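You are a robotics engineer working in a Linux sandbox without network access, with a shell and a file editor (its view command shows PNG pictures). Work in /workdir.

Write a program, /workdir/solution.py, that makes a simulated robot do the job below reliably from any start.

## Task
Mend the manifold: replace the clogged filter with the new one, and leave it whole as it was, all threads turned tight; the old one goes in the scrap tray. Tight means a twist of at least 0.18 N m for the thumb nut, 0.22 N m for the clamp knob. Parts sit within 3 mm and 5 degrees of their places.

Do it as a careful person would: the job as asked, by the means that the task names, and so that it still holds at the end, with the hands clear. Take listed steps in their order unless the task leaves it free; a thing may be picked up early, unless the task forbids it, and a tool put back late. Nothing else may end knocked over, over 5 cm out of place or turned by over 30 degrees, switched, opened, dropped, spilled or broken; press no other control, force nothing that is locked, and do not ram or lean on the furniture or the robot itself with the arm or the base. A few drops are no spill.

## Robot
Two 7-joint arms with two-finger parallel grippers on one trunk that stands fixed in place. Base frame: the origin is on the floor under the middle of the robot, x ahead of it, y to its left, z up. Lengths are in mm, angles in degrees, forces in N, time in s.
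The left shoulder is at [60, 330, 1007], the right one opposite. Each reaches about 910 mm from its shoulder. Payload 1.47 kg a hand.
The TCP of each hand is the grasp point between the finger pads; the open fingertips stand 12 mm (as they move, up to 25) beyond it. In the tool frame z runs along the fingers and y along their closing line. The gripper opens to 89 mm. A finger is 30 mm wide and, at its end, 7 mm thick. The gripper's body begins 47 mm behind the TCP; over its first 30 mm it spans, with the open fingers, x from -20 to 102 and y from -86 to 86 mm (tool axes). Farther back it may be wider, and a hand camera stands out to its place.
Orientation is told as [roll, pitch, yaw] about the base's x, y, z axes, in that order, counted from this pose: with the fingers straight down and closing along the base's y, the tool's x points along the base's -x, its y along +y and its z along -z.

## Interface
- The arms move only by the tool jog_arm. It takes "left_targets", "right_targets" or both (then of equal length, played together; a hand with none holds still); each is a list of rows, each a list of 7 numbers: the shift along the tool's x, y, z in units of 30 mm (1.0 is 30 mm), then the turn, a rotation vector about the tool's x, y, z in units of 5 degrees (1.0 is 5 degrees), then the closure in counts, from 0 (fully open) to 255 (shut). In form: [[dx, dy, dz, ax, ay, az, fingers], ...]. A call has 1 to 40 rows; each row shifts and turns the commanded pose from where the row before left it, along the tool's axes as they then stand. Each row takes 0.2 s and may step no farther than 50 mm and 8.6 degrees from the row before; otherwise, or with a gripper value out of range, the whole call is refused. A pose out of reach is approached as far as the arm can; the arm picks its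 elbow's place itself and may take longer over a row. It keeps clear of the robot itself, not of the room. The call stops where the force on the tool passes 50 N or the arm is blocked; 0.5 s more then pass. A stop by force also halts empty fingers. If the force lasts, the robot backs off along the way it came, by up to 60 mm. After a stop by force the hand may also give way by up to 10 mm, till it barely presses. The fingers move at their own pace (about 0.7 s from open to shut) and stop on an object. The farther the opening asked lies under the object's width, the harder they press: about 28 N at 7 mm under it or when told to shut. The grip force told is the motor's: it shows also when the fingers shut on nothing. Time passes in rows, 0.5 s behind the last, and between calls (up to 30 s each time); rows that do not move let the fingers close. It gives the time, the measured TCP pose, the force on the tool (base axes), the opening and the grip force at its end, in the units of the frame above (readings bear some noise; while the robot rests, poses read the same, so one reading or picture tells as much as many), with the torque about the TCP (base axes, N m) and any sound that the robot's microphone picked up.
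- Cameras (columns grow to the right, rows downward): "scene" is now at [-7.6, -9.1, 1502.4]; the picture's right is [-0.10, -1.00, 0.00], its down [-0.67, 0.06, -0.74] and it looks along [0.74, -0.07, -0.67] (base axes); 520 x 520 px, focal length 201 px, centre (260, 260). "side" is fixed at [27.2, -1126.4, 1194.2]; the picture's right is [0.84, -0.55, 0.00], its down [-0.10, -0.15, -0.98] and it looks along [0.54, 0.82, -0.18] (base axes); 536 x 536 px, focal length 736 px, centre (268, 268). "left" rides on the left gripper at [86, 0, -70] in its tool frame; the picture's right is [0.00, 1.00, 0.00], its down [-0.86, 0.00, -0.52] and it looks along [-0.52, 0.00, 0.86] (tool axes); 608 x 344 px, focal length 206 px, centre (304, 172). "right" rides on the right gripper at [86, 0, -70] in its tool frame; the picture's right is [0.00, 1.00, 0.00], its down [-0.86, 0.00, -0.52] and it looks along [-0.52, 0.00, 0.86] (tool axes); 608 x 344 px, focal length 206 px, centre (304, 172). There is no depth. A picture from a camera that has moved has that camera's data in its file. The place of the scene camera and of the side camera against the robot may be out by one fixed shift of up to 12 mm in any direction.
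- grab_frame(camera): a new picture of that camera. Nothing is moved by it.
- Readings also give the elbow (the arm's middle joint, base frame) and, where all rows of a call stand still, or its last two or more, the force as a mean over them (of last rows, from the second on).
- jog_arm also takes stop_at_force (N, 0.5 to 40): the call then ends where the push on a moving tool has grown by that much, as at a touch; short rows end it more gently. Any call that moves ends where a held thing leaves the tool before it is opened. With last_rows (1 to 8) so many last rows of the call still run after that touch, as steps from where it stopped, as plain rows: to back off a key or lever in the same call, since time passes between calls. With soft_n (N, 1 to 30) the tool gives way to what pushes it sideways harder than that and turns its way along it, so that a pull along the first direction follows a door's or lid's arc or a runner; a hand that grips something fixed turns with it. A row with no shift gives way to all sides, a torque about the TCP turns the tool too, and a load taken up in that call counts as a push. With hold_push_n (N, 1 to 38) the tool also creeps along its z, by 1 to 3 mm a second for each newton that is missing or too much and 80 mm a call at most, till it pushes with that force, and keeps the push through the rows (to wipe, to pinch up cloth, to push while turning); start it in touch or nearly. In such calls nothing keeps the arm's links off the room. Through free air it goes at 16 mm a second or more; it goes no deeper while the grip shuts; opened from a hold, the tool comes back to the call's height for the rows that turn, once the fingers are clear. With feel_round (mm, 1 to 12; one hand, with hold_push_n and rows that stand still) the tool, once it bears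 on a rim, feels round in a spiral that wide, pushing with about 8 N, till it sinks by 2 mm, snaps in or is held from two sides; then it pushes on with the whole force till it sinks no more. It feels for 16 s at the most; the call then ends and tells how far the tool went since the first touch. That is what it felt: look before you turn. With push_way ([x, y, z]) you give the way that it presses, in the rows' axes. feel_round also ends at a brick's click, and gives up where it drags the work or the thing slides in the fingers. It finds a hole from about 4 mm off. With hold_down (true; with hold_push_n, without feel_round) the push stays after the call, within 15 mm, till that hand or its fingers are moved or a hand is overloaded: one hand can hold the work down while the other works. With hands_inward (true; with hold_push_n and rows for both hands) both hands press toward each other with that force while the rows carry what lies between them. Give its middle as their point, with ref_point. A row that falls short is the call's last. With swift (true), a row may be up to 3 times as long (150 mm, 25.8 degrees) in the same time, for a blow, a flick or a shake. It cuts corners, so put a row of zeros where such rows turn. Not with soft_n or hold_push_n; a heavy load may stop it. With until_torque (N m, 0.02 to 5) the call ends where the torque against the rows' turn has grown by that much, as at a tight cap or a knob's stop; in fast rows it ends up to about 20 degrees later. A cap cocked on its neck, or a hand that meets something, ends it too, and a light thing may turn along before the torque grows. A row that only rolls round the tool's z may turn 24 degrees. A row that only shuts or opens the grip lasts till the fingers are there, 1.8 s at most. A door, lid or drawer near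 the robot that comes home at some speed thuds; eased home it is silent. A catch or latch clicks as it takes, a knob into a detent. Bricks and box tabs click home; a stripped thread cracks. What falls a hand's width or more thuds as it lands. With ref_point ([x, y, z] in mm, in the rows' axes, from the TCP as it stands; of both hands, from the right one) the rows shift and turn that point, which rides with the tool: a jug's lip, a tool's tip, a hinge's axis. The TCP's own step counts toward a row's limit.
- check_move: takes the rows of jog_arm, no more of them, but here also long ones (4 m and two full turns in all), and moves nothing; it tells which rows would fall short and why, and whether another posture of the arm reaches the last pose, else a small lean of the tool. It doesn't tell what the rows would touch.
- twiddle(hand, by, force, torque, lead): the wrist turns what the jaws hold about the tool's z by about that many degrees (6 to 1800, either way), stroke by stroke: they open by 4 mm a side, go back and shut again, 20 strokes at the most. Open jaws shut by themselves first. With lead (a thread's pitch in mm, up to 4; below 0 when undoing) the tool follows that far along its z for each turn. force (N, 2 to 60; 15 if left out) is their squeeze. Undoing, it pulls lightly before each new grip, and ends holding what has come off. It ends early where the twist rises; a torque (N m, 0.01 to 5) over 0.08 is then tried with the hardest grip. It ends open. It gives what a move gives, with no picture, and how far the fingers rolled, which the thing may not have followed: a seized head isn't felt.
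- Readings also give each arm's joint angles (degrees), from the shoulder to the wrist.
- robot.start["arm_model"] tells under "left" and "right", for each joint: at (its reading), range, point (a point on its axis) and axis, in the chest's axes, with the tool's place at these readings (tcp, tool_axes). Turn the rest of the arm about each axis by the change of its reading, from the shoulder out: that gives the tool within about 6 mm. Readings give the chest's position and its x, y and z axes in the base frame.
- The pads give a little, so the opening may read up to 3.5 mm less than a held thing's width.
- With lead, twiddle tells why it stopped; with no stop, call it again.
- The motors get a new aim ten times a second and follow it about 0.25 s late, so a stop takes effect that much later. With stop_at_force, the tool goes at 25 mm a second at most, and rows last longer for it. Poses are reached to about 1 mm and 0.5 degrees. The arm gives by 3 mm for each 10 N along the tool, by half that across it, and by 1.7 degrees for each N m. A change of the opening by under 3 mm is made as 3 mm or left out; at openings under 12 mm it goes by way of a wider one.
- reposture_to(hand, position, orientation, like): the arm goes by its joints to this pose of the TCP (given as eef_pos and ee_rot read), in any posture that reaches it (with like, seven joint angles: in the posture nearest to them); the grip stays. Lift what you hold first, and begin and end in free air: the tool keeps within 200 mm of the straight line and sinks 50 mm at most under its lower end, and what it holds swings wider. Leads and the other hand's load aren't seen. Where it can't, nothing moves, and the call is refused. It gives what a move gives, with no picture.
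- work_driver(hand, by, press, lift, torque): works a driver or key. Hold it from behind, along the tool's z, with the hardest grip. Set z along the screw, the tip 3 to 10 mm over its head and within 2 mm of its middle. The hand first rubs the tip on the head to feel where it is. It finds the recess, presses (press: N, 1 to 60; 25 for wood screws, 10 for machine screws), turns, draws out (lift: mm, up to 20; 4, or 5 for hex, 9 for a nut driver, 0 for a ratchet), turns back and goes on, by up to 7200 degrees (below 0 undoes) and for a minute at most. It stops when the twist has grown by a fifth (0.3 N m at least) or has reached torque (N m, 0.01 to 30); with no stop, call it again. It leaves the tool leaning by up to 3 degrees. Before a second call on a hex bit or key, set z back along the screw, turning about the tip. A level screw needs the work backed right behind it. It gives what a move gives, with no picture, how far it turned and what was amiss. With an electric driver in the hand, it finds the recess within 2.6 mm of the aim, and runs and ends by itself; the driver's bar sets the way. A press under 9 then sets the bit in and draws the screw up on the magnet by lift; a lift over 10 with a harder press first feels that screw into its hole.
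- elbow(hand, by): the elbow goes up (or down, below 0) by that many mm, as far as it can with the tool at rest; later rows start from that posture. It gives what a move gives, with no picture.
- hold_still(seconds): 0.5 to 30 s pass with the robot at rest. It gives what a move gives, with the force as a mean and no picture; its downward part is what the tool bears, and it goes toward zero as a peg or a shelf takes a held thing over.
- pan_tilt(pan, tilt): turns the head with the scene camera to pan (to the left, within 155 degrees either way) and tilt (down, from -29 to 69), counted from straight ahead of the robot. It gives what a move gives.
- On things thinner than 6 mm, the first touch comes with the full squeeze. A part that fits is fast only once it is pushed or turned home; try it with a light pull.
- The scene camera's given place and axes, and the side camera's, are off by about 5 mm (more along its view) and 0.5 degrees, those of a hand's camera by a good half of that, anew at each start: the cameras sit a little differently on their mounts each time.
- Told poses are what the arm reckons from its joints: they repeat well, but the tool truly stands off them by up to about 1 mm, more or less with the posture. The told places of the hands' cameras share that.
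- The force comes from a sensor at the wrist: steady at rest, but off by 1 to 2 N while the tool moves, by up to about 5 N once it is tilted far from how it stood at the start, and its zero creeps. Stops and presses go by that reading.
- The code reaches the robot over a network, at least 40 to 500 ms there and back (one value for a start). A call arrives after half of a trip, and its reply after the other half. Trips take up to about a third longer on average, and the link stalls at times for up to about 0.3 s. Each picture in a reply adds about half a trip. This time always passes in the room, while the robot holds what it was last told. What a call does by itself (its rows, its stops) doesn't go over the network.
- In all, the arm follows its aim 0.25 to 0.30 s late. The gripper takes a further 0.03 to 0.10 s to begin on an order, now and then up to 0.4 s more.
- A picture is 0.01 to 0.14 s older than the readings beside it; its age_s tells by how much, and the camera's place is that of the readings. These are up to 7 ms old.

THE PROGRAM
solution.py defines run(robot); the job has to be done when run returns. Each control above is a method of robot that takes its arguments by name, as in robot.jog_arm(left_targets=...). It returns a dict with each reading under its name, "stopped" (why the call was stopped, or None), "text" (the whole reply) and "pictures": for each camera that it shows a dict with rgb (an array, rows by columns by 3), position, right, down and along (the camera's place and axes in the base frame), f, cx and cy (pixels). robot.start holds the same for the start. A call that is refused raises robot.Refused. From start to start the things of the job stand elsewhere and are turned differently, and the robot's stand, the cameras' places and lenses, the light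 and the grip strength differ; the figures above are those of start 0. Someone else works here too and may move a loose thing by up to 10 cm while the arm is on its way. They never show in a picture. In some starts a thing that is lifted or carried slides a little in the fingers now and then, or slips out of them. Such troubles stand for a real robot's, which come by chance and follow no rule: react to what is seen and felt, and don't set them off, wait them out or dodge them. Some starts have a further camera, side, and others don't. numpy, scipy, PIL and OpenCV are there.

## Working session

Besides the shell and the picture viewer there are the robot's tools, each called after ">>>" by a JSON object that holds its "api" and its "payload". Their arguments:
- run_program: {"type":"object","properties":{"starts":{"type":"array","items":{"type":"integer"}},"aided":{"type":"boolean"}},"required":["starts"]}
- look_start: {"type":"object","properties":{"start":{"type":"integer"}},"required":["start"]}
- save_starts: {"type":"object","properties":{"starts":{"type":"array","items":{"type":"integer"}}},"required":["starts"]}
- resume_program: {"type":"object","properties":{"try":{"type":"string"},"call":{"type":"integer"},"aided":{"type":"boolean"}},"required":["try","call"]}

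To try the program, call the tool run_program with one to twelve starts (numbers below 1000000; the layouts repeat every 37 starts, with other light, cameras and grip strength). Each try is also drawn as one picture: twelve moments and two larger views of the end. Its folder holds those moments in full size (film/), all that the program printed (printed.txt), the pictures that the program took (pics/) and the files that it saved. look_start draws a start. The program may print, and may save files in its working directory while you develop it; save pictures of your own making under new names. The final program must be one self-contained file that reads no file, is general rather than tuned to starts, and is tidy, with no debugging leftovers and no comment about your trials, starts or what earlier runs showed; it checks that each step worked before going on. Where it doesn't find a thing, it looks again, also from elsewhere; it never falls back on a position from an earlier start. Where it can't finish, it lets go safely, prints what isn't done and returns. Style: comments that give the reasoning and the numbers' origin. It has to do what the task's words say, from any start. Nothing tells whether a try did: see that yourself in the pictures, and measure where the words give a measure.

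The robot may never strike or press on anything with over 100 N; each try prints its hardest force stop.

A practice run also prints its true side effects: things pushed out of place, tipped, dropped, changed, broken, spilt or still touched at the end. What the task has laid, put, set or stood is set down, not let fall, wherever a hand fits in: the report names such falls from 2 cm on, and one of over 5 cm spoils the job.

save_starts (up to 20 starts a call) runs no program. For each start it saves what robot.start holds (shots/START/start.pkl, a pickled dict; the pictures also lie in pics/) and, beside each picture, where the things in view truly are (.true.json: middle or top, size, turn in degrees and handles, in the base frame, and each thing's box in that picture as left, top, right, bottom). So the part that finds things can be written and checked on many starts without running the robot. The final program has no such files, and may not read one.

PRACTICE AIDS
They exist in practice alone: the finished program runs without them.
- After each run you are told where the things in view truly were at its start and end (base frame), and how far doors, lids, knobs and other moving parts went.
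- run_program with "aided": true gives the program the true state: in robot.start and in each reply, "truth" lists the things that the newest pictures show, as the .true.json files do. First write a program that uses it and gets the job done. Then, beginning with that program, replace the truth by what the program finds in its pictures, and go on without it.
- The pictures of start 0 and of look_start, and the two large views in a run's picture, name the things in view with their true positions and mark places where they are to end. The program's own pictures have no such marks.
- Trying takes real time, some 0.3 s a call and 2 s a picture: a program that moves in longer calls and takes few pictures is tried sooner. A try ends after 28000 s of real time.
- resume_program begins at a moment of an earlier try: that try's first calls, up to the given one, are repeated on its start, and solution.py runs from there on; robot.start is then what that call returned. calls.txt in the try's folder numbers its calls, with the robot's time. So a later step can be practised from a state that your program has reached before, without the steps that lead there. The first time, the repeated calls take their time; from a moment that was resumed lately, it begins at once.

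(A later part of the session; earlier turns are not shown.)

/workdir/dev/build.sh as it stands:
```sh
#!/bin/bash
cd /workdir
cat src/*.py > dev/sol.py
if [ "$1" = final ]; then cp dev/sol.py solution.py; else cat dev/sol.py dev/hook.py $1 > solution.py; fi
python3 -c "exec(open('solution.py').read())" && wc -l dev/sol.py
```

```bash
cd /workdir; cat src/e_scout.py
```

```text
# ---------------------------------------------------------------------------------------
# Finding

class Scout:
    """Moves the hands about the bench and finds things with their cameras."""

    def __init__(self, robot):
        self.hands = [Hand(robot, "left"), Hand(robot, "right")]
        self.main = None                # the hand that works at the post
        self.bench = None

    def nearest(self, point):
        return sorted(self.hands, key=lambda hand: apart(hand.shoulder, point))

    def follow_route(self, hand, goal):
        if hand.cramped and not hand.held:
            # Back away as far as the arm still goes, and unwind it high above the bench.
            for pose in self.bench.route(hand, hand.pose._replace(p=hand.home.p)) or []:
                hand.go(pose, bound=True)
            hand.take_posture()
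        route = self.bench.route(hand, goal)
        if route is None:
            raise Mishap(f"there is no free way for the {hand.name} hand")
        for pose in route:
            if sweep(hand.pose, pose) > 0.01:
                # Near the bench a part goes slowly, so that it stays upright if it slips.
                slow = hand.held and max(hand.pose.p[2], pose.p[2]) < self.bench.level + 170
                hand.go(pose, pace=18 if slow else 35)

    def send_home(self, hand):
        if sweep(hand.pose, hand.home) > 10:
            self.follow_route(hand, hand.home)

    def travel(self, hand, goal):
        """Only one hand is over the bench at a time."""
        for other in self.hands:
            if other is not hand:
                self.send_home(other)
        self.follow_route(hand, goal)

    def look(self, hand):
        """Take a picture, and note from it where the loose parts stand now."""
        view = hand.look()
        view.shows = [part for part in list(self.bench.loose)
                      if self.bench.is_stood(part) and self.find(view, part)]
        return view

    def view_of(self, hands, point, distance, bearings=BEARINGS, leans=LEANS, aside=0, part=None):
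        """A picture with this point ahead of the fingers, from farther off where there is no
        room; None if none of these hands gets there. If a part is to be seen there, then
        from where no tall thing hides it, if that can be."""
        bench = self.bench
        for wanted, more, hand, lean, bearing in product((part, None), (0, 50, 110), hands, leans, bearings):
            pose = hand.aimed(point, distance + more, bearing, lean, aside)
            eye = pose.p + attitude(pose.yaw, lean) @ hand.camera_at
            if (hand.reaches(pose) and bench.clearance(hand, pose) >= 8
                    and (wanted is None or bench.is_in_sight(point, eye, but=part, over=BLOCK_TOP))):
                try:
                    self.travel(hand, pose)
                except Mishap as mishap:
                    print(f"Note: {mishap}.")
                    return None
                return self.look(hand)
        return None

    def survey(self):
        """Look down from high up with both hands and find the manifold and what lies about."""
        for hand in self.hands:
            hand.open_to(6)             # shut fingers hide least of the picture
            hand.take_posture()
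        views, level = [], None
        xs, ys = np.arange(350, 1000, 3.0), np.arange(-650, 650, 3.0)
        for ahead, inward in ((630, 70), (550, 150), (590, -30)):
            for hand in self.hands:
                # At a lean of 31 degrees the camera looks straight down.
                hand.go(Pose(hand.shoulder + [ahead, -inward * hand.side, 65], hand.side * 180.0, 31.0))
                views.append(hand.look())
            level = level or bench_height(views)
            found = {part: likeliest(match(view, part, Place(np.append(spot[:2], foot), UP), 20)
                                     for view in views
                                     for spot in spots_of(view, part, xs, ys, foot + part.height))
                     for part, foot in ((KNOB, level + KNOB.seat), (NEW_FILTER, level))}
            tray = find_tray(views, xs, ys, level)
            missing = [part.name for part in found if found[part][0] < SEEN]
            missing += ["scrap tray"] * (tray is None)
            if not missing:
                break
        else:
            raise Trouble("could not find the " + " or the ".join(missing))
        post = found[KNOB][1].foot - KNOB.seat * UP
        self.bench = Bench(post, tray, find_leaflet(views, post, ys), find_edge(views, post, ys))
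        self.bench.note(NEW_FILTER, found[NEW_FILTER][1])
        self.main = self.nearest(post)[0]
        for hand in self.nearest(post):
            self.calibrate(hand)

    def calibrate(self, hand):
        """Find the camera's true mount by looking at the knob from several sides.

        The told mount is off by several mm, and the parts go onto the post with 0.4 mm of
        play. For the main hand this also gives the post's place as that arm reckons it."""
        bench, is_main = self.bench, hand is self.main
        hand.open_to(62)
        # (distance, bearing, leans, aside): the views off to the sides show the camera's
        # error along its axis; those round the upright tool show the rest.
        plan = [(110, 180, (25, 35, 45), 0), (60, 180, (15, 35, 45), -45), (60, 180, (15, 35, 45), 45)]
        plan += [(32, bearing, (0,), 0) for bearing in (300, 180, 60) if is_main]
        guess, doubt = bench.on_post(STACK_TOP).foot, np.full(3, 10.0 if is_main else 1.0)
        sights = []

        def misfit(x):
            misses = []
            for view, pixel in sights:
                view.mount(x[3:])
                misses += list((view.project(x[:3]) - pixel) / 0.25)
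            # The mount is told to about 2 mm (5 along the view) and 0.3 degrees.
            return [*misses, *((x[:3] - guess) / doubt), *(x[3:] / [2, 2, 5, 0.3, 0.3, 0.3])]

        def solve():
            """Adopt the best fit, unless something misses by over six times its scatter."""
            x = least_squares(misfit, np.append(guess, hand.camera_error)).x
            if np.abs(misfit(x)).max() > 6:
                return False
            hand.camera_error = x[3:]
            if is_main:
                bench.post = x[:3] - STACK_TOP * UP
            return True

        for distance, bearing, leans, aside in plan:
            for turn in (0, -15, 15):
                top, seat = bench.on_post(STACK_TOP).foot, bench.on_post(KNOB.seat)
                view = self.view_of([hand], top, distance, [bearing + turn], leans, aside)
                likeness, place = match(view, KNOB_FROM_ABOVE, seat, 25) if view else (0, None)
                if likeness > SURE:
                    sights.append((view, view.project(place.foot + KNOB.height * UP)))
                    if solve():
                        break
                    sights.pop()
        if not is_main:
            return
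        if len(sights) < len(plan) - 1:
            raise Trouble("could not measure where the post stands")

        # Pictures give the height to a millimetre or two; the washer needs better, so feel it.
        hand.open_to(14)
        above = hand.aimed(bench.on_post(STACK_TOP).foot, fingertip(14) + 7, 60, 0)
        hand.go(above)
        if hand.go(raised(above, -14), pace=0.7, touch=3):
            raise Trouble("the clamp knob is not where it was seen")
        guess[2], doubt[2] = hand.p[2] - fingertip(hand.opening), 0.1
        hand.go(above)
        if not solve():
            raise Trouble("the pictures of the manifold disagree with each other")
        bench.loose[NEW_FILTER].foot[2] = bench.level
        bench.tray[2] = bench.level + TRAY_FLOOR

    def find(self, view, part):
        """Whether a loose part shows upright, at its last place or moved; notes where."""
        bench, last = self.bench, self.bench.loose[part]
        there, place = match(view, part, last, 8)
        likeness = there
        if there < SEEN:
            # Someone may have moved it by 100 mm. Or else it is merely hidden, so nothing is
            # taken for it that could be a bit of another thing, such as a red port cap.
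            spots = bench.spots(view, part, last.foot, 130, part.patches[0][1],
                                lambda spot: bench.is_in_sight(spot, view.eye, but=part))
            results = (match(view, part, Place(np.append(spot[:2], bench.level), UP), 12 + part.radius)
                       for spot in spots)
            likeness, place = likeliest(r for r in results if bench.is_vacant(r[1].foot, but=part))
        if likeness > SURE:
            bench.note(part, place)
        return there > SEEN or likeness > SURE

    def sight(self, part):
        """Whether a loose part still stands at or near its last place."""
        centre = middle(part, self.bench.loose[part])
        view = self.view_of(self.nearest(centre), centre, 150, leans=LEANS[1:], part=part)
        return view is not None and part in view.shows

    def seen_on_post(self, view, part):
        span = (ROD_TOP - part.seat) / 2 + 3
        return match(view, part, self.bench.on_post((ROD_TOP + part.seat) / 2), span, UP[None])

    def suspects(self, part):
        """Points at which a lost part may be: its last place, and then whatever looks like
        it in pictures from farther and farther round."""
        bench = self.bench
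        last = middle(part, bench.place_of(part))
        yield last
        below = np.append(last[:2], bench.level)
        outlooks = [(below, BEARINGS)]
        outlooks += [(below + reach * heading(angle), BEARINGS[turn:])
                     for reach, turn in ((110, 0), (260, 5)) for angle in (0, 90, 180, 270)]
        for point, bearings in outlooks:
            view = self.view_of(self.nearest(point), point, 200, bearings, LEANS[1:])
            if view:
                spots = bench.spots(view, part, point, 350, (part.radius + part.height / 2) / 2,
                                    lambda spot: bench.is_vacant(spot, but=part))
                results = [fit([view], part, spot, 10 + part.height / 3, bench.level) for spot in spots]
                results.append(self.seen_on_post(view, part))
                for likeness, place in ranked(results):
                    if likeness > 0.4:
                        yield middle(part, place)

    def examine(self, part, centre):
        """Look at this point from two sides; gives (likeness, place) of the part there."""
        views = []
        for side in (-1, 1):
            bearings = sorted(BEARINGS, key=lambda bearing: abs(bearing - 180 - 45 * side))[:5]
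            views.append(self.view_of(self.nearest(centre), centre, 45 + part.height / 2,
                                      bearings, aside=35 * side, part=part))
        if None in views:
            return 0, None
        likeness, place = fit(views, part, centre, 15 + part.height / 4, self.bench.level)
        likeness *= self.bench.could_lie(part, place)
        # On the post a part has but one way to move, which makes that match the surer one.
        (first, upper), (second, lower) = (self.seen_on_post(view, part) for view in views)
        threaded = np.sqrt(first * second)
        if abs(upper.foot[2] - lower.foot[2]) < 4 and threaded > max(likeness - 0.1, FAINT):
            return max(threaded, likeness), Place((upper.foot + lower.foot) / 2, UP)
        return likeness, place

    def locate(self, part, trusting=True):
        """Find a part that is not where it should be, whichever way it lies, and note that.
        If trusting, a faint likeness will do where there is no better."""
        for hand in self.hands:
            hand.open_to(70)
        tried, best = [], (FAINT if trusting else SURE, None)
        for centre in self.suspects(part):
            if all(np.linalg.norm(centre - other) > 12 for other in tried):
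                likeness, place = self.examine(part, centre)
                if place:
                    tried.append(centre)
                    best = likeliest([best, (likeness, place)])
                if best[0] > PLAIN:
                    break
        if best[1] is None:
            raise Trouble(f"could not find the {part.name}")
        self.bench.note(part, self.bench.likelier_end(part, best[1]))
```

```bash
cd /workdir; cat src/f_job.py
```

```text
# ---------------------------------------------------------------------------------------
# The job

STROKE = 270            # one stroke of the wrist ...
ADVANCE = 0.75          # ... moves a part this far: the threads are right-handed, 1 mm a turn
CARRY = 40              # parts travel just above the tray's rim, where a slip does little harm
# Rings of sideways offsets to try when a part catches on the post. The bores have 0.4 mm of
# play and the post's ends are chamfered, so rings 0.8 mm apart leave no gaps.
SEARCH = [[np.zeros(3)]] * 2 + [[0.8 * n * heading(angle) for angle in np.arange(0, 360, 60 / n)]
                                for n in (1, 2, 3)]


def proved_tight(part, twists):
    """Whether these readings of the wrist show the twist that is asked for.

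    The wrist reads to 0.03 N m and the seat's friction takes up to 0.1, hence the margin. On
    the small nut the fingers may slip short of that, at about 0.3 N m, but each knurl that
    passes nudges it on. 250 readings are two strokes of this, after which it is at its end."""
    over = np.array(twists) - TIGHT[part]
    return np.sum(over > 0.14) >= 2 or (len(over) > 250 and np.sum(over > 0) >= 8)


class Job(Scout):
    """Takes the parts and puts them."""

    def __init__(self, robot):
        super().__init__(robot)
        self.missed = []                # grasps of the present part that failed or did not suit
        self.seen_when_taken = None

    # Which grips suit a purpose

    def suits_post(self, part, hand, lean):
        """Threads need an upright tool, and so do flat parts, which have no wall to lean on."""
        steepest = LEANS[-1] if part.height > 30 else 0
        return (hand is self.main and -1 < lean < steepest + 1 and hand.can_lift(
            part, self.bench.on_post(part.seat).foot, lean, ROD_TOP + 10 - part.seat))

    def suits_tray(self, part, hand, lean):
        return -1 < lean < LEANS[-1] + 1 and hand.can_lift(part, self.bench.tray, lean, 110)

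    # Taking

    def ways_to_take(self, part, place):
        """The grips that reach a part at this place, as (hand, bearing, grasp, the lean at
        which the part would then be upright)."""
        for hand, lean, bearing in product(self.hands, range(LEAST_LEAN, MOST_LEAN, 10), BEARINGS):
            grasp = hand.grasping(part, place, bearing, lean)
            axis = place.axis @ attitude(grasp.yaw, lean)
            # The fingers must close across the part's axis, to within 15 degrees.
            if abs(axis[1]) < 0.26 and hand.reaches(grasp) and hand.reaches(raised(grasp, 50)):
                yield hand, bearing, grasp, upright_at(axis)

    def best_grasp(self, part, suits):
        """The best way to take a loose part, as (hand, bearing, lean)."""
        best, least = None, np.inf
        for hand, bearing, grasp, upright in self.ways_to_take(part, self.bench.loose[part]):
            tilt, lean_to_put = way_to_put(part, upright)
            # In order of weight: room for the fingers, getting the part upright, a grip that
            # need not be changed, one that has not failed yet, and an easy posture.
            cost = (3 * tilt + 120 * (not suits(part, hand, upright))
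                    + 80 * sum(other is hand and sweep(grasp, pose) < 50 for other, pose in self.missed)
                    + (grasp.lean ** 2 + lean_to_put ** 2) / 60 + abs(bearing - 180) / 30
                    + apart(hand.shoulder, grasp.p) / 200)
            if cost < least:
                room = self.bench.working_room(hand, grasp, gape(part), part)
                cost += 25 * max(6 - room, 0) + max(15 - room, 0)
            if cost < least:
                best, least = (hand, bearing, grasp.lean), cost
        if best is None:
            raise Trouble(f"the {part.name} is out of reach")
        return best

    def measure(self, hand, part, bearing, lean):
        """The exact place of a part that stands on the bench, or None if it does not.

        A picture tells precisely where a part is across the view, but less so along it. So
        take two from close by, a quarter turn apart, and trust each where it is good."""
        last = self.bench.loose[part]
        sideways = sorted(BEARINGS, key=lambda other: abs(abs(other - bearing) - 90))[:8]
        views, weights, weighted = [], np.zeros((2, 2)), np.zeros(2)
        for bearings, leans in ((sideways, LEANS), ([bearing], [lean])):
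            view = self.view_of([hand], last.foot + part.height * UP, 36 + abs(lean) / 2, bearings, leans)
            if view:
                likeness, place = match(view, part, last, 8)
                if likeness < SEEN:
                    return None
                views.insert(0, view)
                across = unit(np.cross(UP, last.foot - view.eye))[:2]
                weight = np.outer(across, across) + 0.05 * np.eye(2)
                weights, weighted = weights + weight, weighted + weight @ place.foot[:2]
        if not views:
            return last
        # A knob that has tipped toward the camera looks much like one that stands.
        _, place = fit(views, part, middle(part, last), 8, last.foot[2])
        if stands(place):
            place = Place(np.append(np.linalg.solve(weights, weighted), last.foot[2]), UP)
        self.bench.note(part, place)
        return place if stands(place) else None

    def pick(self, part, suits):
        """Take a loose part, with a grip that suits if there is one; gives the hand, or None."""
        bench, place, opening = self.bench, self.bench.loose[part], gape(part)
        hand, bearing, lean = self.best_grasp(part, suits)
        grasp, stood = hand.grasping(part, place, bearing, lean), bench.is_stood(part)
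        self.missed.append((hand, grasp))
        still_free = bench.watch(hand, grasp, opening, part)
        hand.open_to(opening)
        place = self.measure(hand, part, bearing, lean) if stood else place
        if place is None or not still_free():
            return None
        grasp = hand.grasping(part, place, bearing, lean)
        above = bench.clear_above(hand, hand.above(grasp, 8 + (part.bite if stood else 2 * part.radius)), 6)
        self.travel(hand, above)
        if hand.go(raised(grasp, 5), pace=3, touch=6):
            # A fallen part's height is known to 3 mm only, so feel for what it lies on.
            if not hand.go(raised(grasp, 0 if stood else -3), pace=0.8, touch=3):
                hand.go(raised(hand.pose, fingertip(2 * part.radius) - fingertip(opening) + 0.5))
                place = place._replace(foot=place.foot + (hand.p[2] - grasp.p[2]) * UP)
            if hand.grip(part, place):
                if not stood or suits(part, hand, lean):
                    self.missed.pop()
                return self.lift(hand)
        hand.open_to(opening)
        hand.go(above)
        return None

    def take_off(self, part, suits):
        """Take the top part off the post; gives the hand, or None."""
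        hand, place = self.main, self.bench.place_of(part)
        leans = [lean for lean in LEANS if self.suits_post(part, hand, lean)]
        if not leans:
            raise Trouble("the manifold is out of reach")
        lean = min(leans, key=lambda lean: not suits(part, hand, lean))
        grasp = hand.grasping(part, place, 180 - STROKE / 2 * hand.side * (part in TIGHT), lean)
        above = hand.above(grasp, self.rise_over_post(part, lean))
        self.travel(hand, above)
        hand.open_to(2 * part.radius + 14)
        if (hand.go(raised(grasp, 2), pace=4, touch=6) and hand.go(grasp)
                and (self.unscrew(hand, part) if part in TIGHT else hand.grip(part, place))):
            return self.lift(hand)
        hand.open_to(2 * part.radius + 14)
        hand.go(above)
        return None

    def rise_over_post(self, part, lean):
        """From the grasp of a part on the post to 8 mm above everything there."""
        return max(ROD_TOP - self.bench.stack[part] - part.height, 0) + part.bite + 8 + lean / 3

    def lift(self, hand):
        """Raise the part that has just been gripped off the bench, or off the post."""
        part, place = hand.held.part, hand.held_place()
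        self.bench.forget(part)
        self.seen_when_taken = self.seen_in_hand(hand.look())
        threaded = apart(middle(part, place), self.bench.post) < part.radius + 5
        rise = self.bench.level + (ROD_TOP + 12 if threaded else CARRY) - lowest(part, place)
        if not hand.go(hand.above(hand.pose, max(rise, 15)), pace=5, touch=15):
            raise Mishap(f"the {part.name} is caught")
        self.check_grip(hand)
        return hand

    def seen_in_hand(self, view):
        """How far above its reckoned place the held part shows; not a number if it does not."""
        part, place = view.hand.held.part, view.hand.held_place()
        likeness, seen = match(view, part, place, 6 + 0.7 * part.bite, place.axis[None])
        return (seen.foot - place.foot) @ place.axis if likeness > 0.3 else np.nan

    def check_grip(self, hand):
        """Look whether the part has slid down in the fingers, and allow for that."""
        view = self.look(hand)
        slide = self.seen_in_hand(view) - self.seen_when_taken
        if abs(slide) > 1.5:            # two pictures of an unmoved part agree to about 1 mm
            hand.held = hand.held._replace(foot=hand.held.foot + slide * attitude(0, hand.held.lean)[2])
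        return view

    # Threads

    def comes_up(self, hand, unloaded):
        """Pull lightly at the held part; True if it follows, else the pull is let off again."""
        low = hand.pose._replace(p=np.append(hand.pose.p[:2], hand.p[2]))
        # The arm gives 3 mm to 10 N, so a part on its thread holds 4 mm back with about 10 N.
        hand.go(raised(low, 4), bound=True)
        if hand.p[2] - low.p[2] > 2 and unloaded - hand.force[2] < 3:
            return True
        hand.go(low, bound=True)
        return False

    def unscrew(self, hand, part):
        """Undo a thread stroke by stroke; True with the part free in the hand."""
        start, first = hand.pose, self.bench.stack[part]
        for stroke in range(int(3 * THREAD / ADVANCE)):
            height = max(min(first + ADVANCE * stroke, landing(part) + 1), first)
            hand.go(raised(start, height - first))
            unloaded = hand.force[2]
            if not hand.grip(part, self.bench.on_post(height)):
                return False
            hand.roll(STROKE, ADVANCE)
            if height > landing(part) - 2 and self.comes_up(hand, unloaded):
                return True
            hand.open_to(2 * part.radius + 12)
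            hand.roll(-STROKE)
        raise Trouble(f"the {part.name} does not come off its thread")

    def screw_tight(self, hand, part):
        """Run the held part down its thread and tighten it; False if the thread does not take."""
        first, unloaded, zero = hand.pose.yaw, hand.force[2], hand.twist
        twists, small_steps = [0], 0
        for stroke in range(int(2 * THREAD / ADVANCE)):
            sunk = min(ADVANCE * (stroke + 1), THREAD)
            # The first strokes press 1 mm (3 N) ahead so that the thread takes. The last go at
            # 40 degrees a second, and so overrun a stop by 10 degrees, or about 0.07 N m.
            sink, pace = ADVANCE + (stroke < 2), 23.9 if sunk < THREAD - 1 else 8
            while (left := hand.pose.yaw - first + STROKE) > 1:
                if small_steps:
                    free = hand.roll(-min(left, 3 if twists[-1] < 0.2 else 1.5))
                else:
                    free = hand.roll(-left, -sink * left / STROKE, pace, until_torque=0.1)
                twists.append(hand.twist - zero)
                if proved_tight(part, twists):
                    return True
                small_steps = 3 if not free or twists[-1] > 0.06 else max(small_steps - 1, 0)
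            if stroke == 1 and self.comes_up(hand, unloaded):
                return False
            hand.open_to(2 * part.radius + 12)
            hand.roll(first - hand.pose.yaw)
            place = self.bench.on_post(landing(part) - sunk)
            hand.go(hand.grasping(part, place, 180, 0)._replace(yaw=first))
            unloaded, zero = hand.force[2], hand.twist
            if not hand.grip(part, place):
                raise Dropped(hand, part, place)
        raise Trouble(f"the {part.name} does not come tight")

    # Putting

    def carry(self, hand, goal):
        """Carry the held part to the goal. It has to be high only next to the post, so on
        its way to or from there it passes a low point just clear of the manifold."""
        post = self.bench.post
        for near, far in ((hand.pose, goal), (goal, hand.pose)):
            if apart(near.p, post) < 40 and apart(far.p, post) > 140:
                spot = post + min(apart(far.p, post), 160) * unit((far.p - post) * [1, 1, 0])
                low = raised(hand.touching_down(spot, near.yaw, near.lean), CARRY)
                if hand.reaches(low):
                    self.travel(hand, self.bench.clear_above(hand, low, 10))
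        self.travel(hand, goal)

    def pose_to_put(self, hand, spot, lean, yaw):
        """The pose, nearest to this yaw, in which the held part has room to come down on the
        spot; None if that is out of reach."""
        yaws = sorted((hand.yaw_for(spot, bearing) for bearing in BEARINGS), key=lambda other: abs(other - yaw))
        poses = (hand.touching_down(spot, other, lean) for other in yaws)
        return max((pose for pose in poses if hand.reaches(pose) and hand.reaches(raised(pose, 60))),
                   key=lambda pose: min(self.bench.working_room(hand, pose, hand.opening + 20, None), 15),
                   default=None)

    def can_retake(self, part, spot, suits):
        """Whether a grip that suits reaches a part that stands here, with 10 mm of room."""
        grasps = ((hand, hand.grasping(part, Place(spot, UP), bearing, lean))
                  for hand, lean in product(self.hands, LEANS)
                  if hand.can_lift(part, spot, lean, 120) and suits(part, hand, lean) for bearing in BEARINGS)
        return any(hand.reaches(raised(grasp, 120))
                   and self.bench.working_room(hand, grasp, gape(part), part) > 10 for hand, grasp in grasps)

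    def can_right(self, part, spot, tilt, toward):
        """Whether a grip with 10 mm of room brings a part that is laid so nearer to upright."""
        place = laid_on(spot[2], part, centred(part, spot, leaning(tilt, toward)))
        return any(way_to_put(part, upright)[0] < tilt
                   and self.bench.working_room(hand, grasp, gape(part), part) > 10
                   for hand, _, grasp, upright in self.ways_to_take(part, place))

    def free_spot(self, hand, suits):
        """Where and in which pose to put the held part, so that it can be taken on from there."""
        part = hand.held.part
        tilt, lean = way_to_put(part, hand.held.lean)
        # A part that takes another turn to stand is laid near the shoulder and, if that will
        # do, in line with it: there the wrist can lean farthest.
        pull = 3 if tilt else 0.5

        def cost(spots):
            failed_at = sum(apart(spots, grasp.p) < 60 for _, grasp in self.missed)
            return apart(spots, hand.p) + pull * apart(spots, hand.shoulder) + 150 * failed_at

        for spot in self.bench.free_spots(part, cost):
            if hand.can_lift(part, spot, max(lean, 0), 60) and (tilt or self.can_retake(part, spot, suits)):
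                yaws = hand.yaw_for(spot, np.array([180, 120, 240, 60, 300])) if tilt else [hand.pose.yaw]
                for pose in filter(None, (self.pose_to_put(hand, spot, lean, yaw) for yaw in yaws)):
                    x, y, _ = hand.held_place(pose).axis
                    if not tilt or self.can_right(part, spot, tilt, np.degrees(np.arctan2(y, x))):
                        return spot, pose
        raise Trouble(f"there is no room to put the {part.name} down")

    def set_down(self, hand, spot):
        """Let the held part down on the spot; True if it touched within 7 mm of that level."""
        start, pose = hand.pose, hand.touching_down(spot, hand.pose.yaw, hand.pose.lean)
        if (hand.go(raised(pose, 7), pace=5, touch=6)
                and not hand.go(raised(pose, -7), pace=0.8, touch=3)):
            self.leave(hand, hand.held.part, hand.held_place())
            return True
        hand.go(start, pace=10)
        self.check_grip(hand)
        return False

    def leave(self, hand, part, place):
        """Open the fingers and rise from a part that was last held at this place."""
        self.bench.presume(part, place)
        hand.let_go(part, part.bite + 25)

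    def release(self, hand):
        """Let the held part straight down onto whatever is under it, and leave it there."""
        hand.take_stock()
        height = lowest(hand.held.part, hand.held_place()) - self.bench.level
        hand.go(raised(hand.pose, -height - 15), pace=2, touch=4, bound=True)
        self.leave(hand, hand.held.part, hand.held_place())

    def park(self, hand, suits):
        """Put the held part on the bench; True if it is then seen standing there."""
        part = hand.held.part
        for _ in range(4):
            spot, pose = self.free_spot(hand, suits)
            still_free = self.bench.watch(hand, pose, hand.opening + 20, None)
            self.carry(hand, self.bench.clear_above(hand, raised(pose, CARRY), 10))
            self.check_grip(hand)
            if still_free() and self.bench.gap(spot[None]) > part.radius + 10 and self.set_down(hand, spot):
                return part in self.look(hand).shows
        raise Mishap(f"could not stand the {part.name} on the bench")

    def put_in_tray(self, hand):
        """Stand the held part in the tray, after looking whether that has been moved."""
        bench, part, height = self.bench, hand.held.part, CARRY + 3
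        for _ in range(5):
            pose = self.pose_to_put(hand, bench.tray, hand.held.lean, hand.pose.yaw)
            if pose is None:
                return False
            self.carry(hand, hand.above(pose, height))
            xs, ys = (np.arange(-240, 240, 3.0) + c for c in bench.tray[:2])
            tray = find_tray([self.check_grip(hand)], xs, ys, bench.level)
            if tray is None:
                height += 60            # look again from higher up
                continue
            moved, bench.tray, height = apart(tray, bench.tray), tray, CARRY + 3
            # The tray leaves the fingers 25 mm to spare each way.
            if moved < 15 and self.set_down(hand, np.append(hand.held_place().foot[:2], tray[2])):
                return self.find(self.look(hand), part) and bench.in_tray(part)
        return False

    def thread_on(self, hand, yaw):
        """Feel the held part down the post; True once it is seated, or screwed tight."""
        bench, part, height, starts = self.bench, hand.held.part, ROD_TOP + 3, 0
        for offsets in SEARCH:
            self.check_grip(hand)
            for offset in offsets:
                hand.go(hand.carrying(bench.on_post(height).foot + offset, yaw))
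                hand.go(hand.carrying(bench.on_post(landing(part) - 6).foot + offset, yaw),
                        pace=1.0 if height - landing(part) < 60 else 1.5, touch=5, bound=True)
                height = hand.held_place().foot[2] - bench.level
                if height < landing(part) + 2:
                    if part not in TIGHT or self.screw_tight(hand, part):
                        return True
                    if (starts := starts + 1) == 3:
                        # Only one end of the nut takes the thread, so it must be upside down.
                        if is_ring(part):
                            hand.hold(part, turned_over(part, hand.held_place()))
                        return False
                height += 2.5
                hand.go(raised(hand.pose, 2.5), bound=True)
        return False

    def put_on_post(self, hand):
        """Bring the held part onto the post; True if it is then seen on its seat."""
        bench, part = self.bench, hand.held.part
        yaw = hand.yaw_for(bench.post, 180 + STROKE / 2 * hand.side * (part in TIGHT))
        # A tall part can slide far in the fingers, so it passes higher over the post's tip.
        self.carry(hand, hand.above(hand.carrying(bench.on_post(ROD_TOP + 15).foot, yaw), 12 * is_tall(part)))
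        if not self.thread_on(hand, yaw):
            self.lift(hand)
            return False
        bench.stack[part] = part.seat
        hand.let_go(part, self.rise_over_post(part, hand.pose.lean))
        likeness, place = match(self.look(hand), part, bench.place_of(part), 12, UP[None])
        if likeness < FAINT or place.foot[2] > bench.level + part.seat + 3:
            self.locate(part)
        return bench.stack.get(part) == part.seat

    # The whole

    def bring(self, part, suits, put):
        """Take a part from wherever it is and put it; without put, stand it on the bench.
        Taken askew, or with a grip that does not suit, it is stood up and taken anew."""
        bench, lost, self.missed = self.bench, False, []
        for _ in range(12):
            try:
                for hand in self.hands:
                    if hand.held:       # left over from a move that went wrong
                        self.release(hand)
                if not lost and part in bench.loose:
                    lost = not self.sight(part)
                if lost:
                    self.locate(part, trusting=len(self.missed) < 2)
                    if put == self.put_in_tray and bench.in_tray(part):
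                        return
                lost, exact = True, part in bench.stack or bench.is_stood(part)
                hand = self.take_off(part, suits) if part in bench.stack else self.pick(part, suits)
                if hand and put and exact and suits(part, hand, hand.held.lean) and put(hand):
                    return
                if hand and hand.held and self.park(hand, suits):
                    if not put:
                        return
                    lost = False
            except Dropped as dropped:
                print(f"Note: {dropped}.")
                self.leave(dropped.hand, part, dropped.place)
            except Mishap as mishap:
                print(f"Note: {mishap}.")
                lost = True
        raise Trouble(f"could not handle the {part.name}")

    def steps(self):
        """The job's steps in their order, as (words, method, arguments)."""
        return [("find the things on the bench", self.survey, ()),
                *((f"take off the {part.name}", self.bring, (part, self.suits_post, None))
                  for part in COVERS),
                ("put the clogged filter in the scrap tray", self.bring,
                 (OLD_FILTER, self.suits_tray, self.put_in_tray)),
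                *((f"fit the {part.name}", self.bring, (part, self.suits_post, self.put_on_post))
                  for part in (NEW_FILTER, *COVERS[::-1]))]

    def withdraw(self, hand):
        """Put down whatever the hand still holds, and draw it clear of the bench."""
        if self.bench:
            if hand.held:
                self.release(hand)
            self.send_home(hand)


def run(robot):
    job = Job(robot)
    steps = job.steps()
    try:
        while steps:
            _, method, arguments = steps[0]
            method(*arguments)
            steps.pop(0)
    except (Trouble, robot.Refused) as trouble:
        print(f"Stopped: {trouble}.")
        print("Not done: " + "; ".join(words for words, _, _ in steps) + ".")
    for hand in job.hands:
        try:
            job.withdraw(hand)
        except (Trouble, robot.Refused) as trouble:
            print(f"The {hand.name} hand is not drawn back: {trouble}.")
```

```bash
cd /workdir; cat dev/mkresume.py; cat dev/hook.py; ls -d */ | head; ls tries 2>/dev/null | tail -15
```

```text
"""mkresume.py run step_index [extra.py] -> solution.py that goes on from the start of that bring step; prints the call"""
import sys,re,subprocess
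run,k=sys.argv[1],int(sys.argv[2])
L=open(f'/workdir/runs/{run}/trace.txt').read().split('\n')
nums=lambda s:[float(x) for x in re.findall(r'-?\d+\.\d+',s)]
cams=[nums(l.split('cam')[1]) for l in L if '< calibrate' in l]
sv=nums(next(l for l in L if '< survey' in l).split('=')[1])
hands=[re.search(r'calibrate\((\w+)',l)[1] for l in L if '> calibrate' in l]
br=[i for i,l in enumerate(L) if '> bring' in l]; i=br[k-1]
import os
if os.environ.get('AT'): i=max(j for j,l in enumerate(L) if l and int(re.search(r'#(\d+)',l)[1])<=int(os.environ['AT']))+1
call=int(os.environ.get('AT') or re.search(r'#(\d+)',L[i])[1]); T={}
for l in L[:i]:
    m=re.search(r'TRUTH ([a-z ]+) (\[.*\])',l)
    if m: T[m[1]]=eval(m[2])
T.update(eval(os.environ.get('TT','{}')))
extra=f'''
_steps = Job.steps
def _resume_init(s, robot):
    _T["job"] = s; _T["n"] = {call}
    st = dict(robot.start); st.setdefault("chest position", [0.1, 0.1, 1006.8])
    pics = {{}}
    for c in ("left", "right"):
        r = robot.r.grab_frame(camera=c); pics[c] = r["pictures"][c]
        for q, v in r.items(): st.setdefault(q, v)
    st["pictures"] = pics; robot.start = st
    _jinit(s, robot)
    a = np.array({sv}); s.bench = b = Bench(a[:3], a[3:6], (a[6:9], a[9:12]), (a[12:15], a[15:18]))
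    for n, e in zip({hands}, {cams}):
        h = next(h for h in s.hands if h.name == n); h.camera_error = np.array(e); h.take_stock()
        h.closure = float(np.clip((89.8 - h.opening) / 0.3545, 0, 255))
    s.main = next(h for h in s.hands if h.name == {hands[0]!r})
    T = {T}
    for p in (*COVERS, OLD_FILTER, NEW_FILTER):
        if p.name in T:
            c = np.array(T[p.name]); f = c - p.height / 2 * UP
            if apart(c, b.post) < 5: b.forget(p); b.stack[p] = p.seat
            else: b.note(p, Place(np.append(f[:2], b.level if f[2] < 742.5 else b.tray[2]), UP))
Job.__init__ = _resume_init
Job.steps = lambda s: _steps(s)[{k}:{os.environ.get('TO','')}]
'''
if len(sys.argv)>3: extra+=open(sys.argv[3]).read()
open('/tmp/extra.py','w').write(extra); subprocess.run(['/workdir/dev/build.sh','/tmp/extra.py']); print('call',call,L[i])


# ======== development tracing ========
import pickle as _pk, traceback as _tb, time as _time
_T = {"t": 0.0, "truth": None, "stack": [], "n": 0, "known": {}}
_LOG, _VIEWS = [], []
def _fmt(x):
    if isinstance(x, Part): return x.name
    if isinstance(x, Hand): return x.name
    if isinstance(x, View): return f"view{x.index}"
    if isinstance(x, (float, np.floating)): return f"{x:.2f}"
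    if isinstance(x, np.ndarray): return "[" + " ".join(f"{v:.2f}" for v in x.ravel()[:6]) + "]"
    if isinstance(x, (tuple, list)): return "(" + ",".join(_fmt(v) for v in x[:6]) + ")"
    if callable(x): return "fn"
    return str(x)
def _log(s): _LOG.append(f"{_T['t']:7.1f} #{_T['n']:<4d}" + " " * len(_T["stack"]) + s)
class _Robot:
    def __init__(s, r): s.r = r; s.start = r.start; s.Refused = r.Refused
    def __getattr__(s, k):
        def call(**a):
            rep = getattr(s.r, k)(**a); _T["n"] += 1
            _T["t"] = rep.get("time_s", _T["t"])
            for _h in ("left", "right"): _T[_h] = rep.get(_h + "_finger_force"); _T[_h + "j"] = rep.get(_h + "_joint angles")
            if k == "grab_frame":
                _T["pic"] = rep["pictures"][a["camera"]]; _T["truth"] = rep.get("truth")
                for t in rep.get("truth") or []:
                    c = np.array(t.get("centre", t.get("top"))); o = _T["known"].get(t["name"])
                    if o is None or np.abs(o[0] - c).max() > 0.5 or o[1] != t.get("tilt"): _log(f"  TRUTH {t['name']} {c.tolist()} tilt {t.get('tilt')}")
                    _T["known"][t["name"]] = c, t.get("tilt")
            if rep.get("stopped") and "as much as was asked" not in rep["stopped"] and "amount asked" not in rep["stopped"]: _log(f"  STOP {rep.get('stopped')}")
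            for ln in rep.get("text", "").split("\n"):
                if any(w in ln.lower() for w in ("sound", "heard", "thud", "crack", "click", "microph")): _log("  SOUND " + ln[:200])
            return rep
        return call
def _wrap(owner, name, after=None):
    f = getattr(owner, name)
    def g(*a, **k):
        head = name + "(" + ",".join([_fmt(x) for x in a if not isinstance(x, Job)] + [f"{q}={_fmt(v)}" for q, v in k.items()]) + ")"
        if owner is not Hand: _log("> " + head)
        _T["stack"].append(name + ":" + "/".join(x.name for x in a if isinstance(x, Part)))
        try: r = f(*a, **k)
        except Exception as e:
            _T["stack"].pop(); _log(f"! {head} {type(e).__name__} {e}"); raise
        _T["stack"].pop()
        extra = after(*a) if after else ""
        if owner is Hand or r is not None or extra: _log(("< " + name if owner is not Hand else head) + f" = {_fmt(r)} {extra}")
        return r
    setattr(owner, name, g)
def _state(h, *a): return f"err {_fmt(h.p - h.pose.p)} z {h.p[2]:.1f} yaw {h.pose.yaw:.0f} F {_fmt(h.force)} M {h.twist:.3f} w {h.opening} g {_T.get(h.name)} J {[int(x) for x in _T.get(h.name + 'j') or []]}"
for _n in ("go", "roll", "grip"): _wrap(Hand, _n, _state)
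for _n in [n for n in vars(Job) if not n.startswith("_") and n not in ("suits_post", "suits_tray", "rise_over_post", "pose_to_put", "steps", "seen_in_hand")]: _wrap(Job, _n)
for _n in ("sight", "examine"): _wrap(Scout, _n)
_wrap(Scout, "locate", lambda j, p, *a: f"{'stack' if p in j.bench.stack else 'loose'} middle {_fmt(middle(p, j.bench.place_of(p)))} axis {_fmt(j.bench.place_of(p).axis)}")
_wrap(Scout, "calibrate", lambda j, h: f"post {_fmt(j.bench.post)} cam {_fmt(h.camera_error)}")
_wrap(Scout, "survey", lambda j: f"post {_fmt(j.bench.post)} tray {_fmt(j.bench.tray)} leaflet {_fmt(j.bench.leaflet)} edge {_fmt(j.bench.edge)}")
_fit = fit
def fit(views, part, centre, span, level):
    _T["quiet"] = True
    try: r = _fit(views, part, centre, span, level)
    finally: _T["quiet"] = False
    _log(f"  fit {_fmt(views)} {part.name} from {_fmt(centre)}: {r[0]:.2f} middle {_fmt(middle(part, r[1]))} axis {_fmt(r[1].axis)}")
    return r
_init = View.__init__
def _vinit(s, picture, hand):
    _init(s, picture, hand); s.index = len(_VIEWS)
    _VIEWS.append(dict(pic=picture, p=hand.p, R=hand.R, hand=hand.name, opening=hand.opening, at=hand.camera_at, axes=hand.camera_axes, err=hand.camera_error.copy(),
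                       truth=_T["truth"], stack=list(_T["stack"]), held=hand.held and (hand.held.part.name, hand.held.foot, hand.held.lean), t=_T["t"], call=_T["n"], matches=[],
                       post=None if _T["job"].bench is None else _T["job"].bench.post.copy()))
    _log(f"view{s.index} {hand.name}")
View.__init__ = _vinit
_match = match
def match(view, part, place, span, directions=LEVEL):
    r = _match(view, part, place, span, directions)
    if _T.get("quiet"): return r
    _VIEWS[view.index]["matches"].append((part.name, tuple(place), span, directions, r[0], tuple(r[1])))
    if (r[0] > 0.45 and (span != 8 or _T["stack"][-1].split(":")[0] not in ("check_grip", "park") or np.linalg.norm(r[1].foot - place.foot) > 6)) or len(directions) == 1 or _T["stack"][-1].startswith("measure"): _log(f"  match view{view.index} {part.name} {r[0]:.2f} at {_fmt(r[1].foot)} axis {_fmt(r[1].axis)} moved {_fmt(r[1].foot - place.foot)}")
    return r
_jinit = Job.__init__
def _ji(s, robot): _T["job"] = s; _jinit(s, robot)
Job.__init__ = _ji
_run = run
def run(robot):
    t0 = _time.process_time()
    try: _run(_Robot(robot))
    except Exception: print(_tb.format_exc()[-900:])
    finally:
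        open("trace.txt", "w").write("\n".join(_LOG) + "\n"); _pk.dump(_VIEWS, open("views.pkl", "wb"))
        print(f"t {_T['t']} calls {_T['n']} views {len(_VIEWS)} cpu {_time.process_time() - t0:.0f}")
dev/
pics/
runs/
shots/
src/
src_v1/
src_v2/
src_v3/
start0/
```

```bash
cd /workdir; grep -n -E "bring|locate|examine|fit \(|Dropped|SOUND|> pick|> park|< park|> lift|take_off|best_grasp" runs/083_start1046/trace.txt | sed -n 1,90p | cut -c1-220
```

```text
61:   83.0 #44  > bring(clamp knob,fn,None)
62:   83.0 #44   > take_off(clamp knob,fn)
115:  203.5 #97    > lift(right)
124:  205.9 #100  < take_off = right 
125:  205.9 #100  > park(right,fn)
145:  224.5 #109  < park = True 
146:  224.5 #109 > bring(fiber washer,fn,None)
147:  224.5 #109  > take_off(fiber washer,fn)
154:  240.0 #116   > lift(right)
164:  243.1 #119  < take_off = right 
165:  243.1 #119  > park(right,fn)
186:  261.2 #129  < park = True 
187:  261.2 #129 > bring(filter bowl,fn,None)
188:  261.2 #129  > take_off(filter bowl,fn)
195:  276.6 #136   > lift(right)
198:  283.5 #138    ! go(right,([689.05 -50.63 991.45],-156.04,10),pace=5,touch=15) Dropped the filter bowl slipped from the fingers
199:  283.5 #138   ! lift(right) Dropped the filter bowl slipped from the fingers
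200:  283.5 #138  ! take_off(filter bowl,fn) Dropped the filter bowl slipped from the fingers
203:  287.5 #140  > locate(filter bowl,trusting=True)
204:  290.8 #142   > examine(filter bowl,[690.08 -50.18 831.01])
214:  300.4 #148      fit (view20,view21) filter bowl from [690.08 -50.18 831.01]: 0.66 middle [695.29 -47.09 851.84] axis [0.22 -0.21 0.95]
217:  300.4 #148   < examine = (0.66,([685.10 -37.31 807.02],[0.22 -0.21 0.95])) 
224:  312.0 #151     fit (view22) filter bowl from [684.08 -4.18 776.26]: 0.51 middle [710.04 -12.00 771.33] axis [-0.13 0.04 0.99]
225:  312.0 #151     fit (view22) filter bowl from [722.08 -12.18 776.26]: 0.61 middle [706.94 -11.82 775.81] axis [-0.03 0.05 1.00]
227:  312.0 #151   > examine(filter bowl,[706.94 -11.82 775.81])
239:  342.1 #160      fit (view23,view24) filter bowl from [706.94 -11.82 775.81]: 0.37 middle [700.87 -19.55 787.02] axis [0.03 -0.23 0.97]
242:  342.1 #160   < examine = (0.00,([699.47 -8.68 741.32],[0.03 -0.23 0.97])) 
249:  353.0 #164     fit (view25) filter bowl from [724.08 -92.18 776.26]: 0.72 middle [693.16 -55.24 779.61] axis [0.26 0.09 0.96]
251:  353.0 #164   > examine(filter bowl,[693.16 -55.24 779.61])
263:  374.8 #173      fit (view26,view27) filter bowl from [693.16 -55.24 779.61]: 0.76 middle [695.04 -52.57 847.25] axis [-0.21 0.11 -0.97]
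266:  374.8 #173   < examine = (0.76,([704.92 -57.73 892.91],[-0.21 0.11 -0.97])) 
267:  374.8 #173  < locate = None loose middle [695.04 -52.57 847.25] axis [-0.21 0.11 -0.97]
268:  374.8 #173  > pick(filter bowl,fn)
269:  374.8 #173   > best_grasp(filter bowl,fn)
272:  374.8 #173   < best_grasp = (left,180,40) 
278:  396.8 #179   > lift(left)
288:  403.4 #182  > park(left,fn)
297:  406.2 #183    ! go(left,([632.60 96.13 987.77],148.99,40),pace=35) Dropped the filter bowl slipped from the fingers
298:  406.2 #183   ! carry(left,([623.10 113.82 817.69],56.87,-30.00)) Dropped the filter bowl slipped from the fingers
299:  406.2 #183  ! park(left,fn) Dropped the filter bowl slipped from the fingers
302:  410.2 #185  > locate(filter bowl,trusting=True)
303:  412.8 #187   > examine(filter bowl,[645.35 59.11 790.97])
309:  419.9 #191      fit (view30,view31) filter bowl from [645.35 59.11 790.97]: 0.24 middle [675.94 20.57 759.04] axis [0.25 -0.95 0.17]
312:  419.9 #191   < examine = (0.00,([664.04 65.31 750.91],[0.25 -0.95 0.17])) 
316:  429.4 #193     fit (view32) filter bowl from [819.35 201.11 776.26]: 0.77 middle [813.51 203.87 765.51] axis [0.98 0.18 0.00]
317:  429.4 #193     fit (view32) filter bowl from [715.35 -10.89 776.26]: 0.59 middle [704.55 -38.21 777.41] axis [0.18 -0.07 -0.98]
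319:  429.4 #193   > examine(filter bowl,[813.51 203.87 765.51])
325:  448.1 #198      fit (view33,view34) filter bowl from [813.51 203.87 765.51]: 0.77 middle [809.32 201.84 765.51] axis [-0.99 -0.14 0.00]
328:  448.1 #198   < examine = (0.77,([855.86 208.38 765.51],[-0.99 -0.14 0.00])) 
329:  448.1 #198  < locate = None loose middle [809.32 201.84 765.51] axis [-0.99 -0.14 0.00]
330:  448.1 #198  > pick(filter bowl,fn)
331:  448.1 #198   > best_grasp(filter bowl,fn)
334:  448.1 #198   < best_grasp = (left,195,60) 
338:  466.5 #203  > locate(filter bowl,trusting=True)
339:  468.9 #205   > examine(filter bowl,[809.32 201.84 765.51])
344:  477.5 #209      fit (view35,view36) filter bowl from [809.32 201.84 765.51]: 0.77 middle [809.36 200.86 765.51] axis [-0.99 -0.13 0.00]
347:  477.5 #209   < examine = (0.77,([855.95 207.06 765.51],[-0.99 -0.13 0.00])) 
348:  477.5 #209  < locate = None loose middle [809.36 200.86 765.51] axis [-0.99 -0.13 0.00]
349:  477.5 #209  > pick(filter bowl,fn)
350:  477.5 #209   > best_grasp(filter bowl,fn)
353:  477.5 #209   < best_grasp = (left,195,10) 
357:  494.6 #214  > locate(filter bowl,trusting=False)
358:  497.0 #216   > examine(filter bowl,[809.36 200.86 765.51])
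363:  504.1 #220      fit (view37,view38) filter bowl from [809.36 200.86 765.51]: 0.78 middle [809.59 201.60 765.51] axis [-0.99 -0.13 0.00]
366:  504.1 #220   < examine = (0.78,([856.16 207.91 765.51],[-0.99 -0.13 0.00])) 
367:  504.1 #220  < locate = None loose middle [809.59 201.60 765.51] axis [-0.99 -0.13 0.00]
368:  504.1 #220  > pick(filter bowl,fn)
369:  504.1 #220   > best_grasp(filter bowl,fn)
372:  504.1 #220   < best_grasp = (left,195,60) 
376:  522.0 #225  > locate(filter bowl,trusting=False)
377:  524.4 #227   > examine(filter bowl,[809.59 201.60 765.51])
382:  532.8 #231      fit (view39,view40) filter bowl from [809.59 201.60 765.51]: 0.76 middle [809.06 201.21 765.51] axis [-0.99 -0.13 0.00]
385:  532.8 #231   < examine = (0.76,([855.65 207.41 765.51],[-0.99 -0.13 0.00])) 
386:  532.8 #231  < locate = None loose middle [809.06 201.21 765.51] axis [-0.99 -0.13 0.00]
387:  532.8 #231  > pick(filter bowl,fn)
388:  532.8 #231   > best_grasp(filter bowl,fn)
391:  532.8 #231   < best_grasp = (left,195,10) 
395:  549.1 #236  > locate(filter bowl,trusting=False)
396:  551.5 #238   > examine(filter bowl,[809.06 201.21 765.51])
401:  558.7 #242      fit (view41,view42) filter bowl from [809.06 201.21 765.51]: 0.77 middle [809.24 201.62 765.51] axis [-0.99 -0.14 0.00]
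404:  558.7 #242   < examine = (0.77,([855.78 208.16 765.51],[-0.99 -0.14 0.00])) 
405:  558.7 #242  < locate = None loose middle [809.24 201.62 765.51] axis [-0.99 -0.14 0.00]
406:  558.7 #242  > pick(filter bowl,fn)
407:  558.7 #242   > best_grasp(filter bowl,fn)
410:  558.7 #242   < best_grasp = (left,195,60) 
414:  577.2 #247  > locate(filter bowl,trusting=False)
415:  579.5 #249   > examine(filter bowl,[809.24 201.62 765.51])
420:  587.5 #253      fit (view43,view44) filter bowl from [809.24 201.62 765.51]: 0.77 middle [809.05 201.79 765.51] axis [-0.99 -0.14 0.00]
423:  587.5 #253   < examine = (0.77,([855.60 208.33 765.51],[-0.99 -0.14 0.00])) 
424:  587.5 #253  < locate = None loose middle [809.05 201.79 765.51] axis [-0.99 -0.14 0.00]
```

```bash
cd /workdir; for s in 1053 1056; do echo == $s; cat runs/083_start$s/printed.txt | head; grep -n -B14 -A6 "no free way" runs/083_start$s/trace.txt | grep -v "go(" | cut -c1-230 | head -60; done
```

```text
== 1053
Note: the thumb nut slipped from the fingers.
Note: there is no free way for the left hand.
Note: the fiber washer slipped from the fingers.
t 1618.2 calls 834 views 135 cpu 83
932- 1032.9 #538    > can_right(filter bowl,[620.34 510.16 740.44],90,17.80)
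933- 1032.9 #538     > ways_to_take(filter bowl,([575.59 495.78 765.94],[0.95 0.31 0.00]))
934- 1032.9 #538     < ways_to_take = <generator object Job.ways_to_take at 0x7fc714f50040> 
935- 1032.9 #538    < can_right = False 
936- 1032.9 #538    > can_right(filter bowl,[620.34 510.16 740.44],90,-42.20)
937- 1032.9 #538     > ways_to_take(filter bowl,([585.52 541.72 765.94],[0.74 -0.67 0.00]))
938- 1032.9 #538     < ways_to_take = <generator object Job.ways_to_take at 0x7fc714f3c040> 
939- 1032.9 #538    < can_right = False 
940- 1032.9 #538    > can_right(filter bowl,[620.34 510.16 740.44],90,32.80)
941- 1032.9 #538     > ways_to_take(filter bowl,([580.84 484.69 765.94],[0.84 0.54 0.00]))
942- 1032.9 #538     < ways_to_take = <generator object Job.ways_to_take at 0x7fc714f50040> 
943- 1032.9 #538    < can_right = True 
944- 1032.9 #538   < free_spot = ([620.34 510.16 740.44],([593.59 492.91 778.63],212.80,62.00)) 
945- 1032.9 #538   > carry(left,([593.59 492.91 818.63],212.80,62.00))
946: 1032.9 #538   ! carry(left,([593.59 492.91 818.63],212.80,62.00)) Mishap there is no free way for the left hand
947: 1032.9 #538  ! park(left,fn) Mishap there is no free way for the left hand
948- 1032.9 #538  > release(left)
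950- 1044.3 #539   > leave(left,filter bowl,([691.68 49.75 896.33],[-0.00 0.00 -1.00]))
952- 1047.7 #541  > locate(filter bowl,trusting=True)
953- 1049.6 #543   > examine(filter bowl,[690.34 50.16 831.44])
== 1056
Note: the filter bowl slipped from the fingers.
Note: there is no free way for the right hand.
t 1301.2 calls 619 views 89 cpu 45
233-  315.9 #154    > check_grip(right)
234-  315.9 #155     view23 right
235-  315.9 #155       match view23 filter bowl 0.78 at [640.54 -150.66 933.87] axis [-0.00 -0.00 -1.00] moved [0.00 0.00 0.10]
236-  315.9 #155    < check_grip = view23 
237-  315.9 #155   < lift = right 
238-  315.9 #155  < pick = right 
239-  315.9 #155  > park(right,fn)
240-  315.9 #155   > free_spot(right,fn)
241-  315.9 #155    > can_right(filter bowl,[579.58 -439.66 740.12],90,-11.90)
242-  315.9 #155     > ways_to_take(filter bowl,([533.59 -429.96 765.62],[0.98 -0.21 0.00]))
243-  315.9 #155     < ways_to_take = <generator object Job.ways_to_take at 0x7f31e93d3e20> 
244-  315.9 #155    < can_right = True 
245-  315.9 #155   < free_spot = ([579.58 -439.66 740.12],([546.08 -432.59 778.83],-191.90,62.00)) 
246-  315.9 #155   > carry(right,([546.08 -432.59 818.83],-191.90,62.00))
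247:  315.9 #155   ! carry(right,([546.08 -432.59 818.83],-191.90,62.00)) Mishap there is no free way for the right hand
248:  315.9 #155  ! park(right,fn) Mishap there is no free way for the right hand
249-  315.9 #155  > release(right)
251-  327.3 #156   > leave(right,filter bowl,([640.14 -150.06 875.87],[-0.00 -0.00 -1.00]))
253-  331.0 #158  > locate(filter bowl,trusting=True)
254-  333.5 #160   > examine(filter bowl,[639.58 -149.66 831.12])
```

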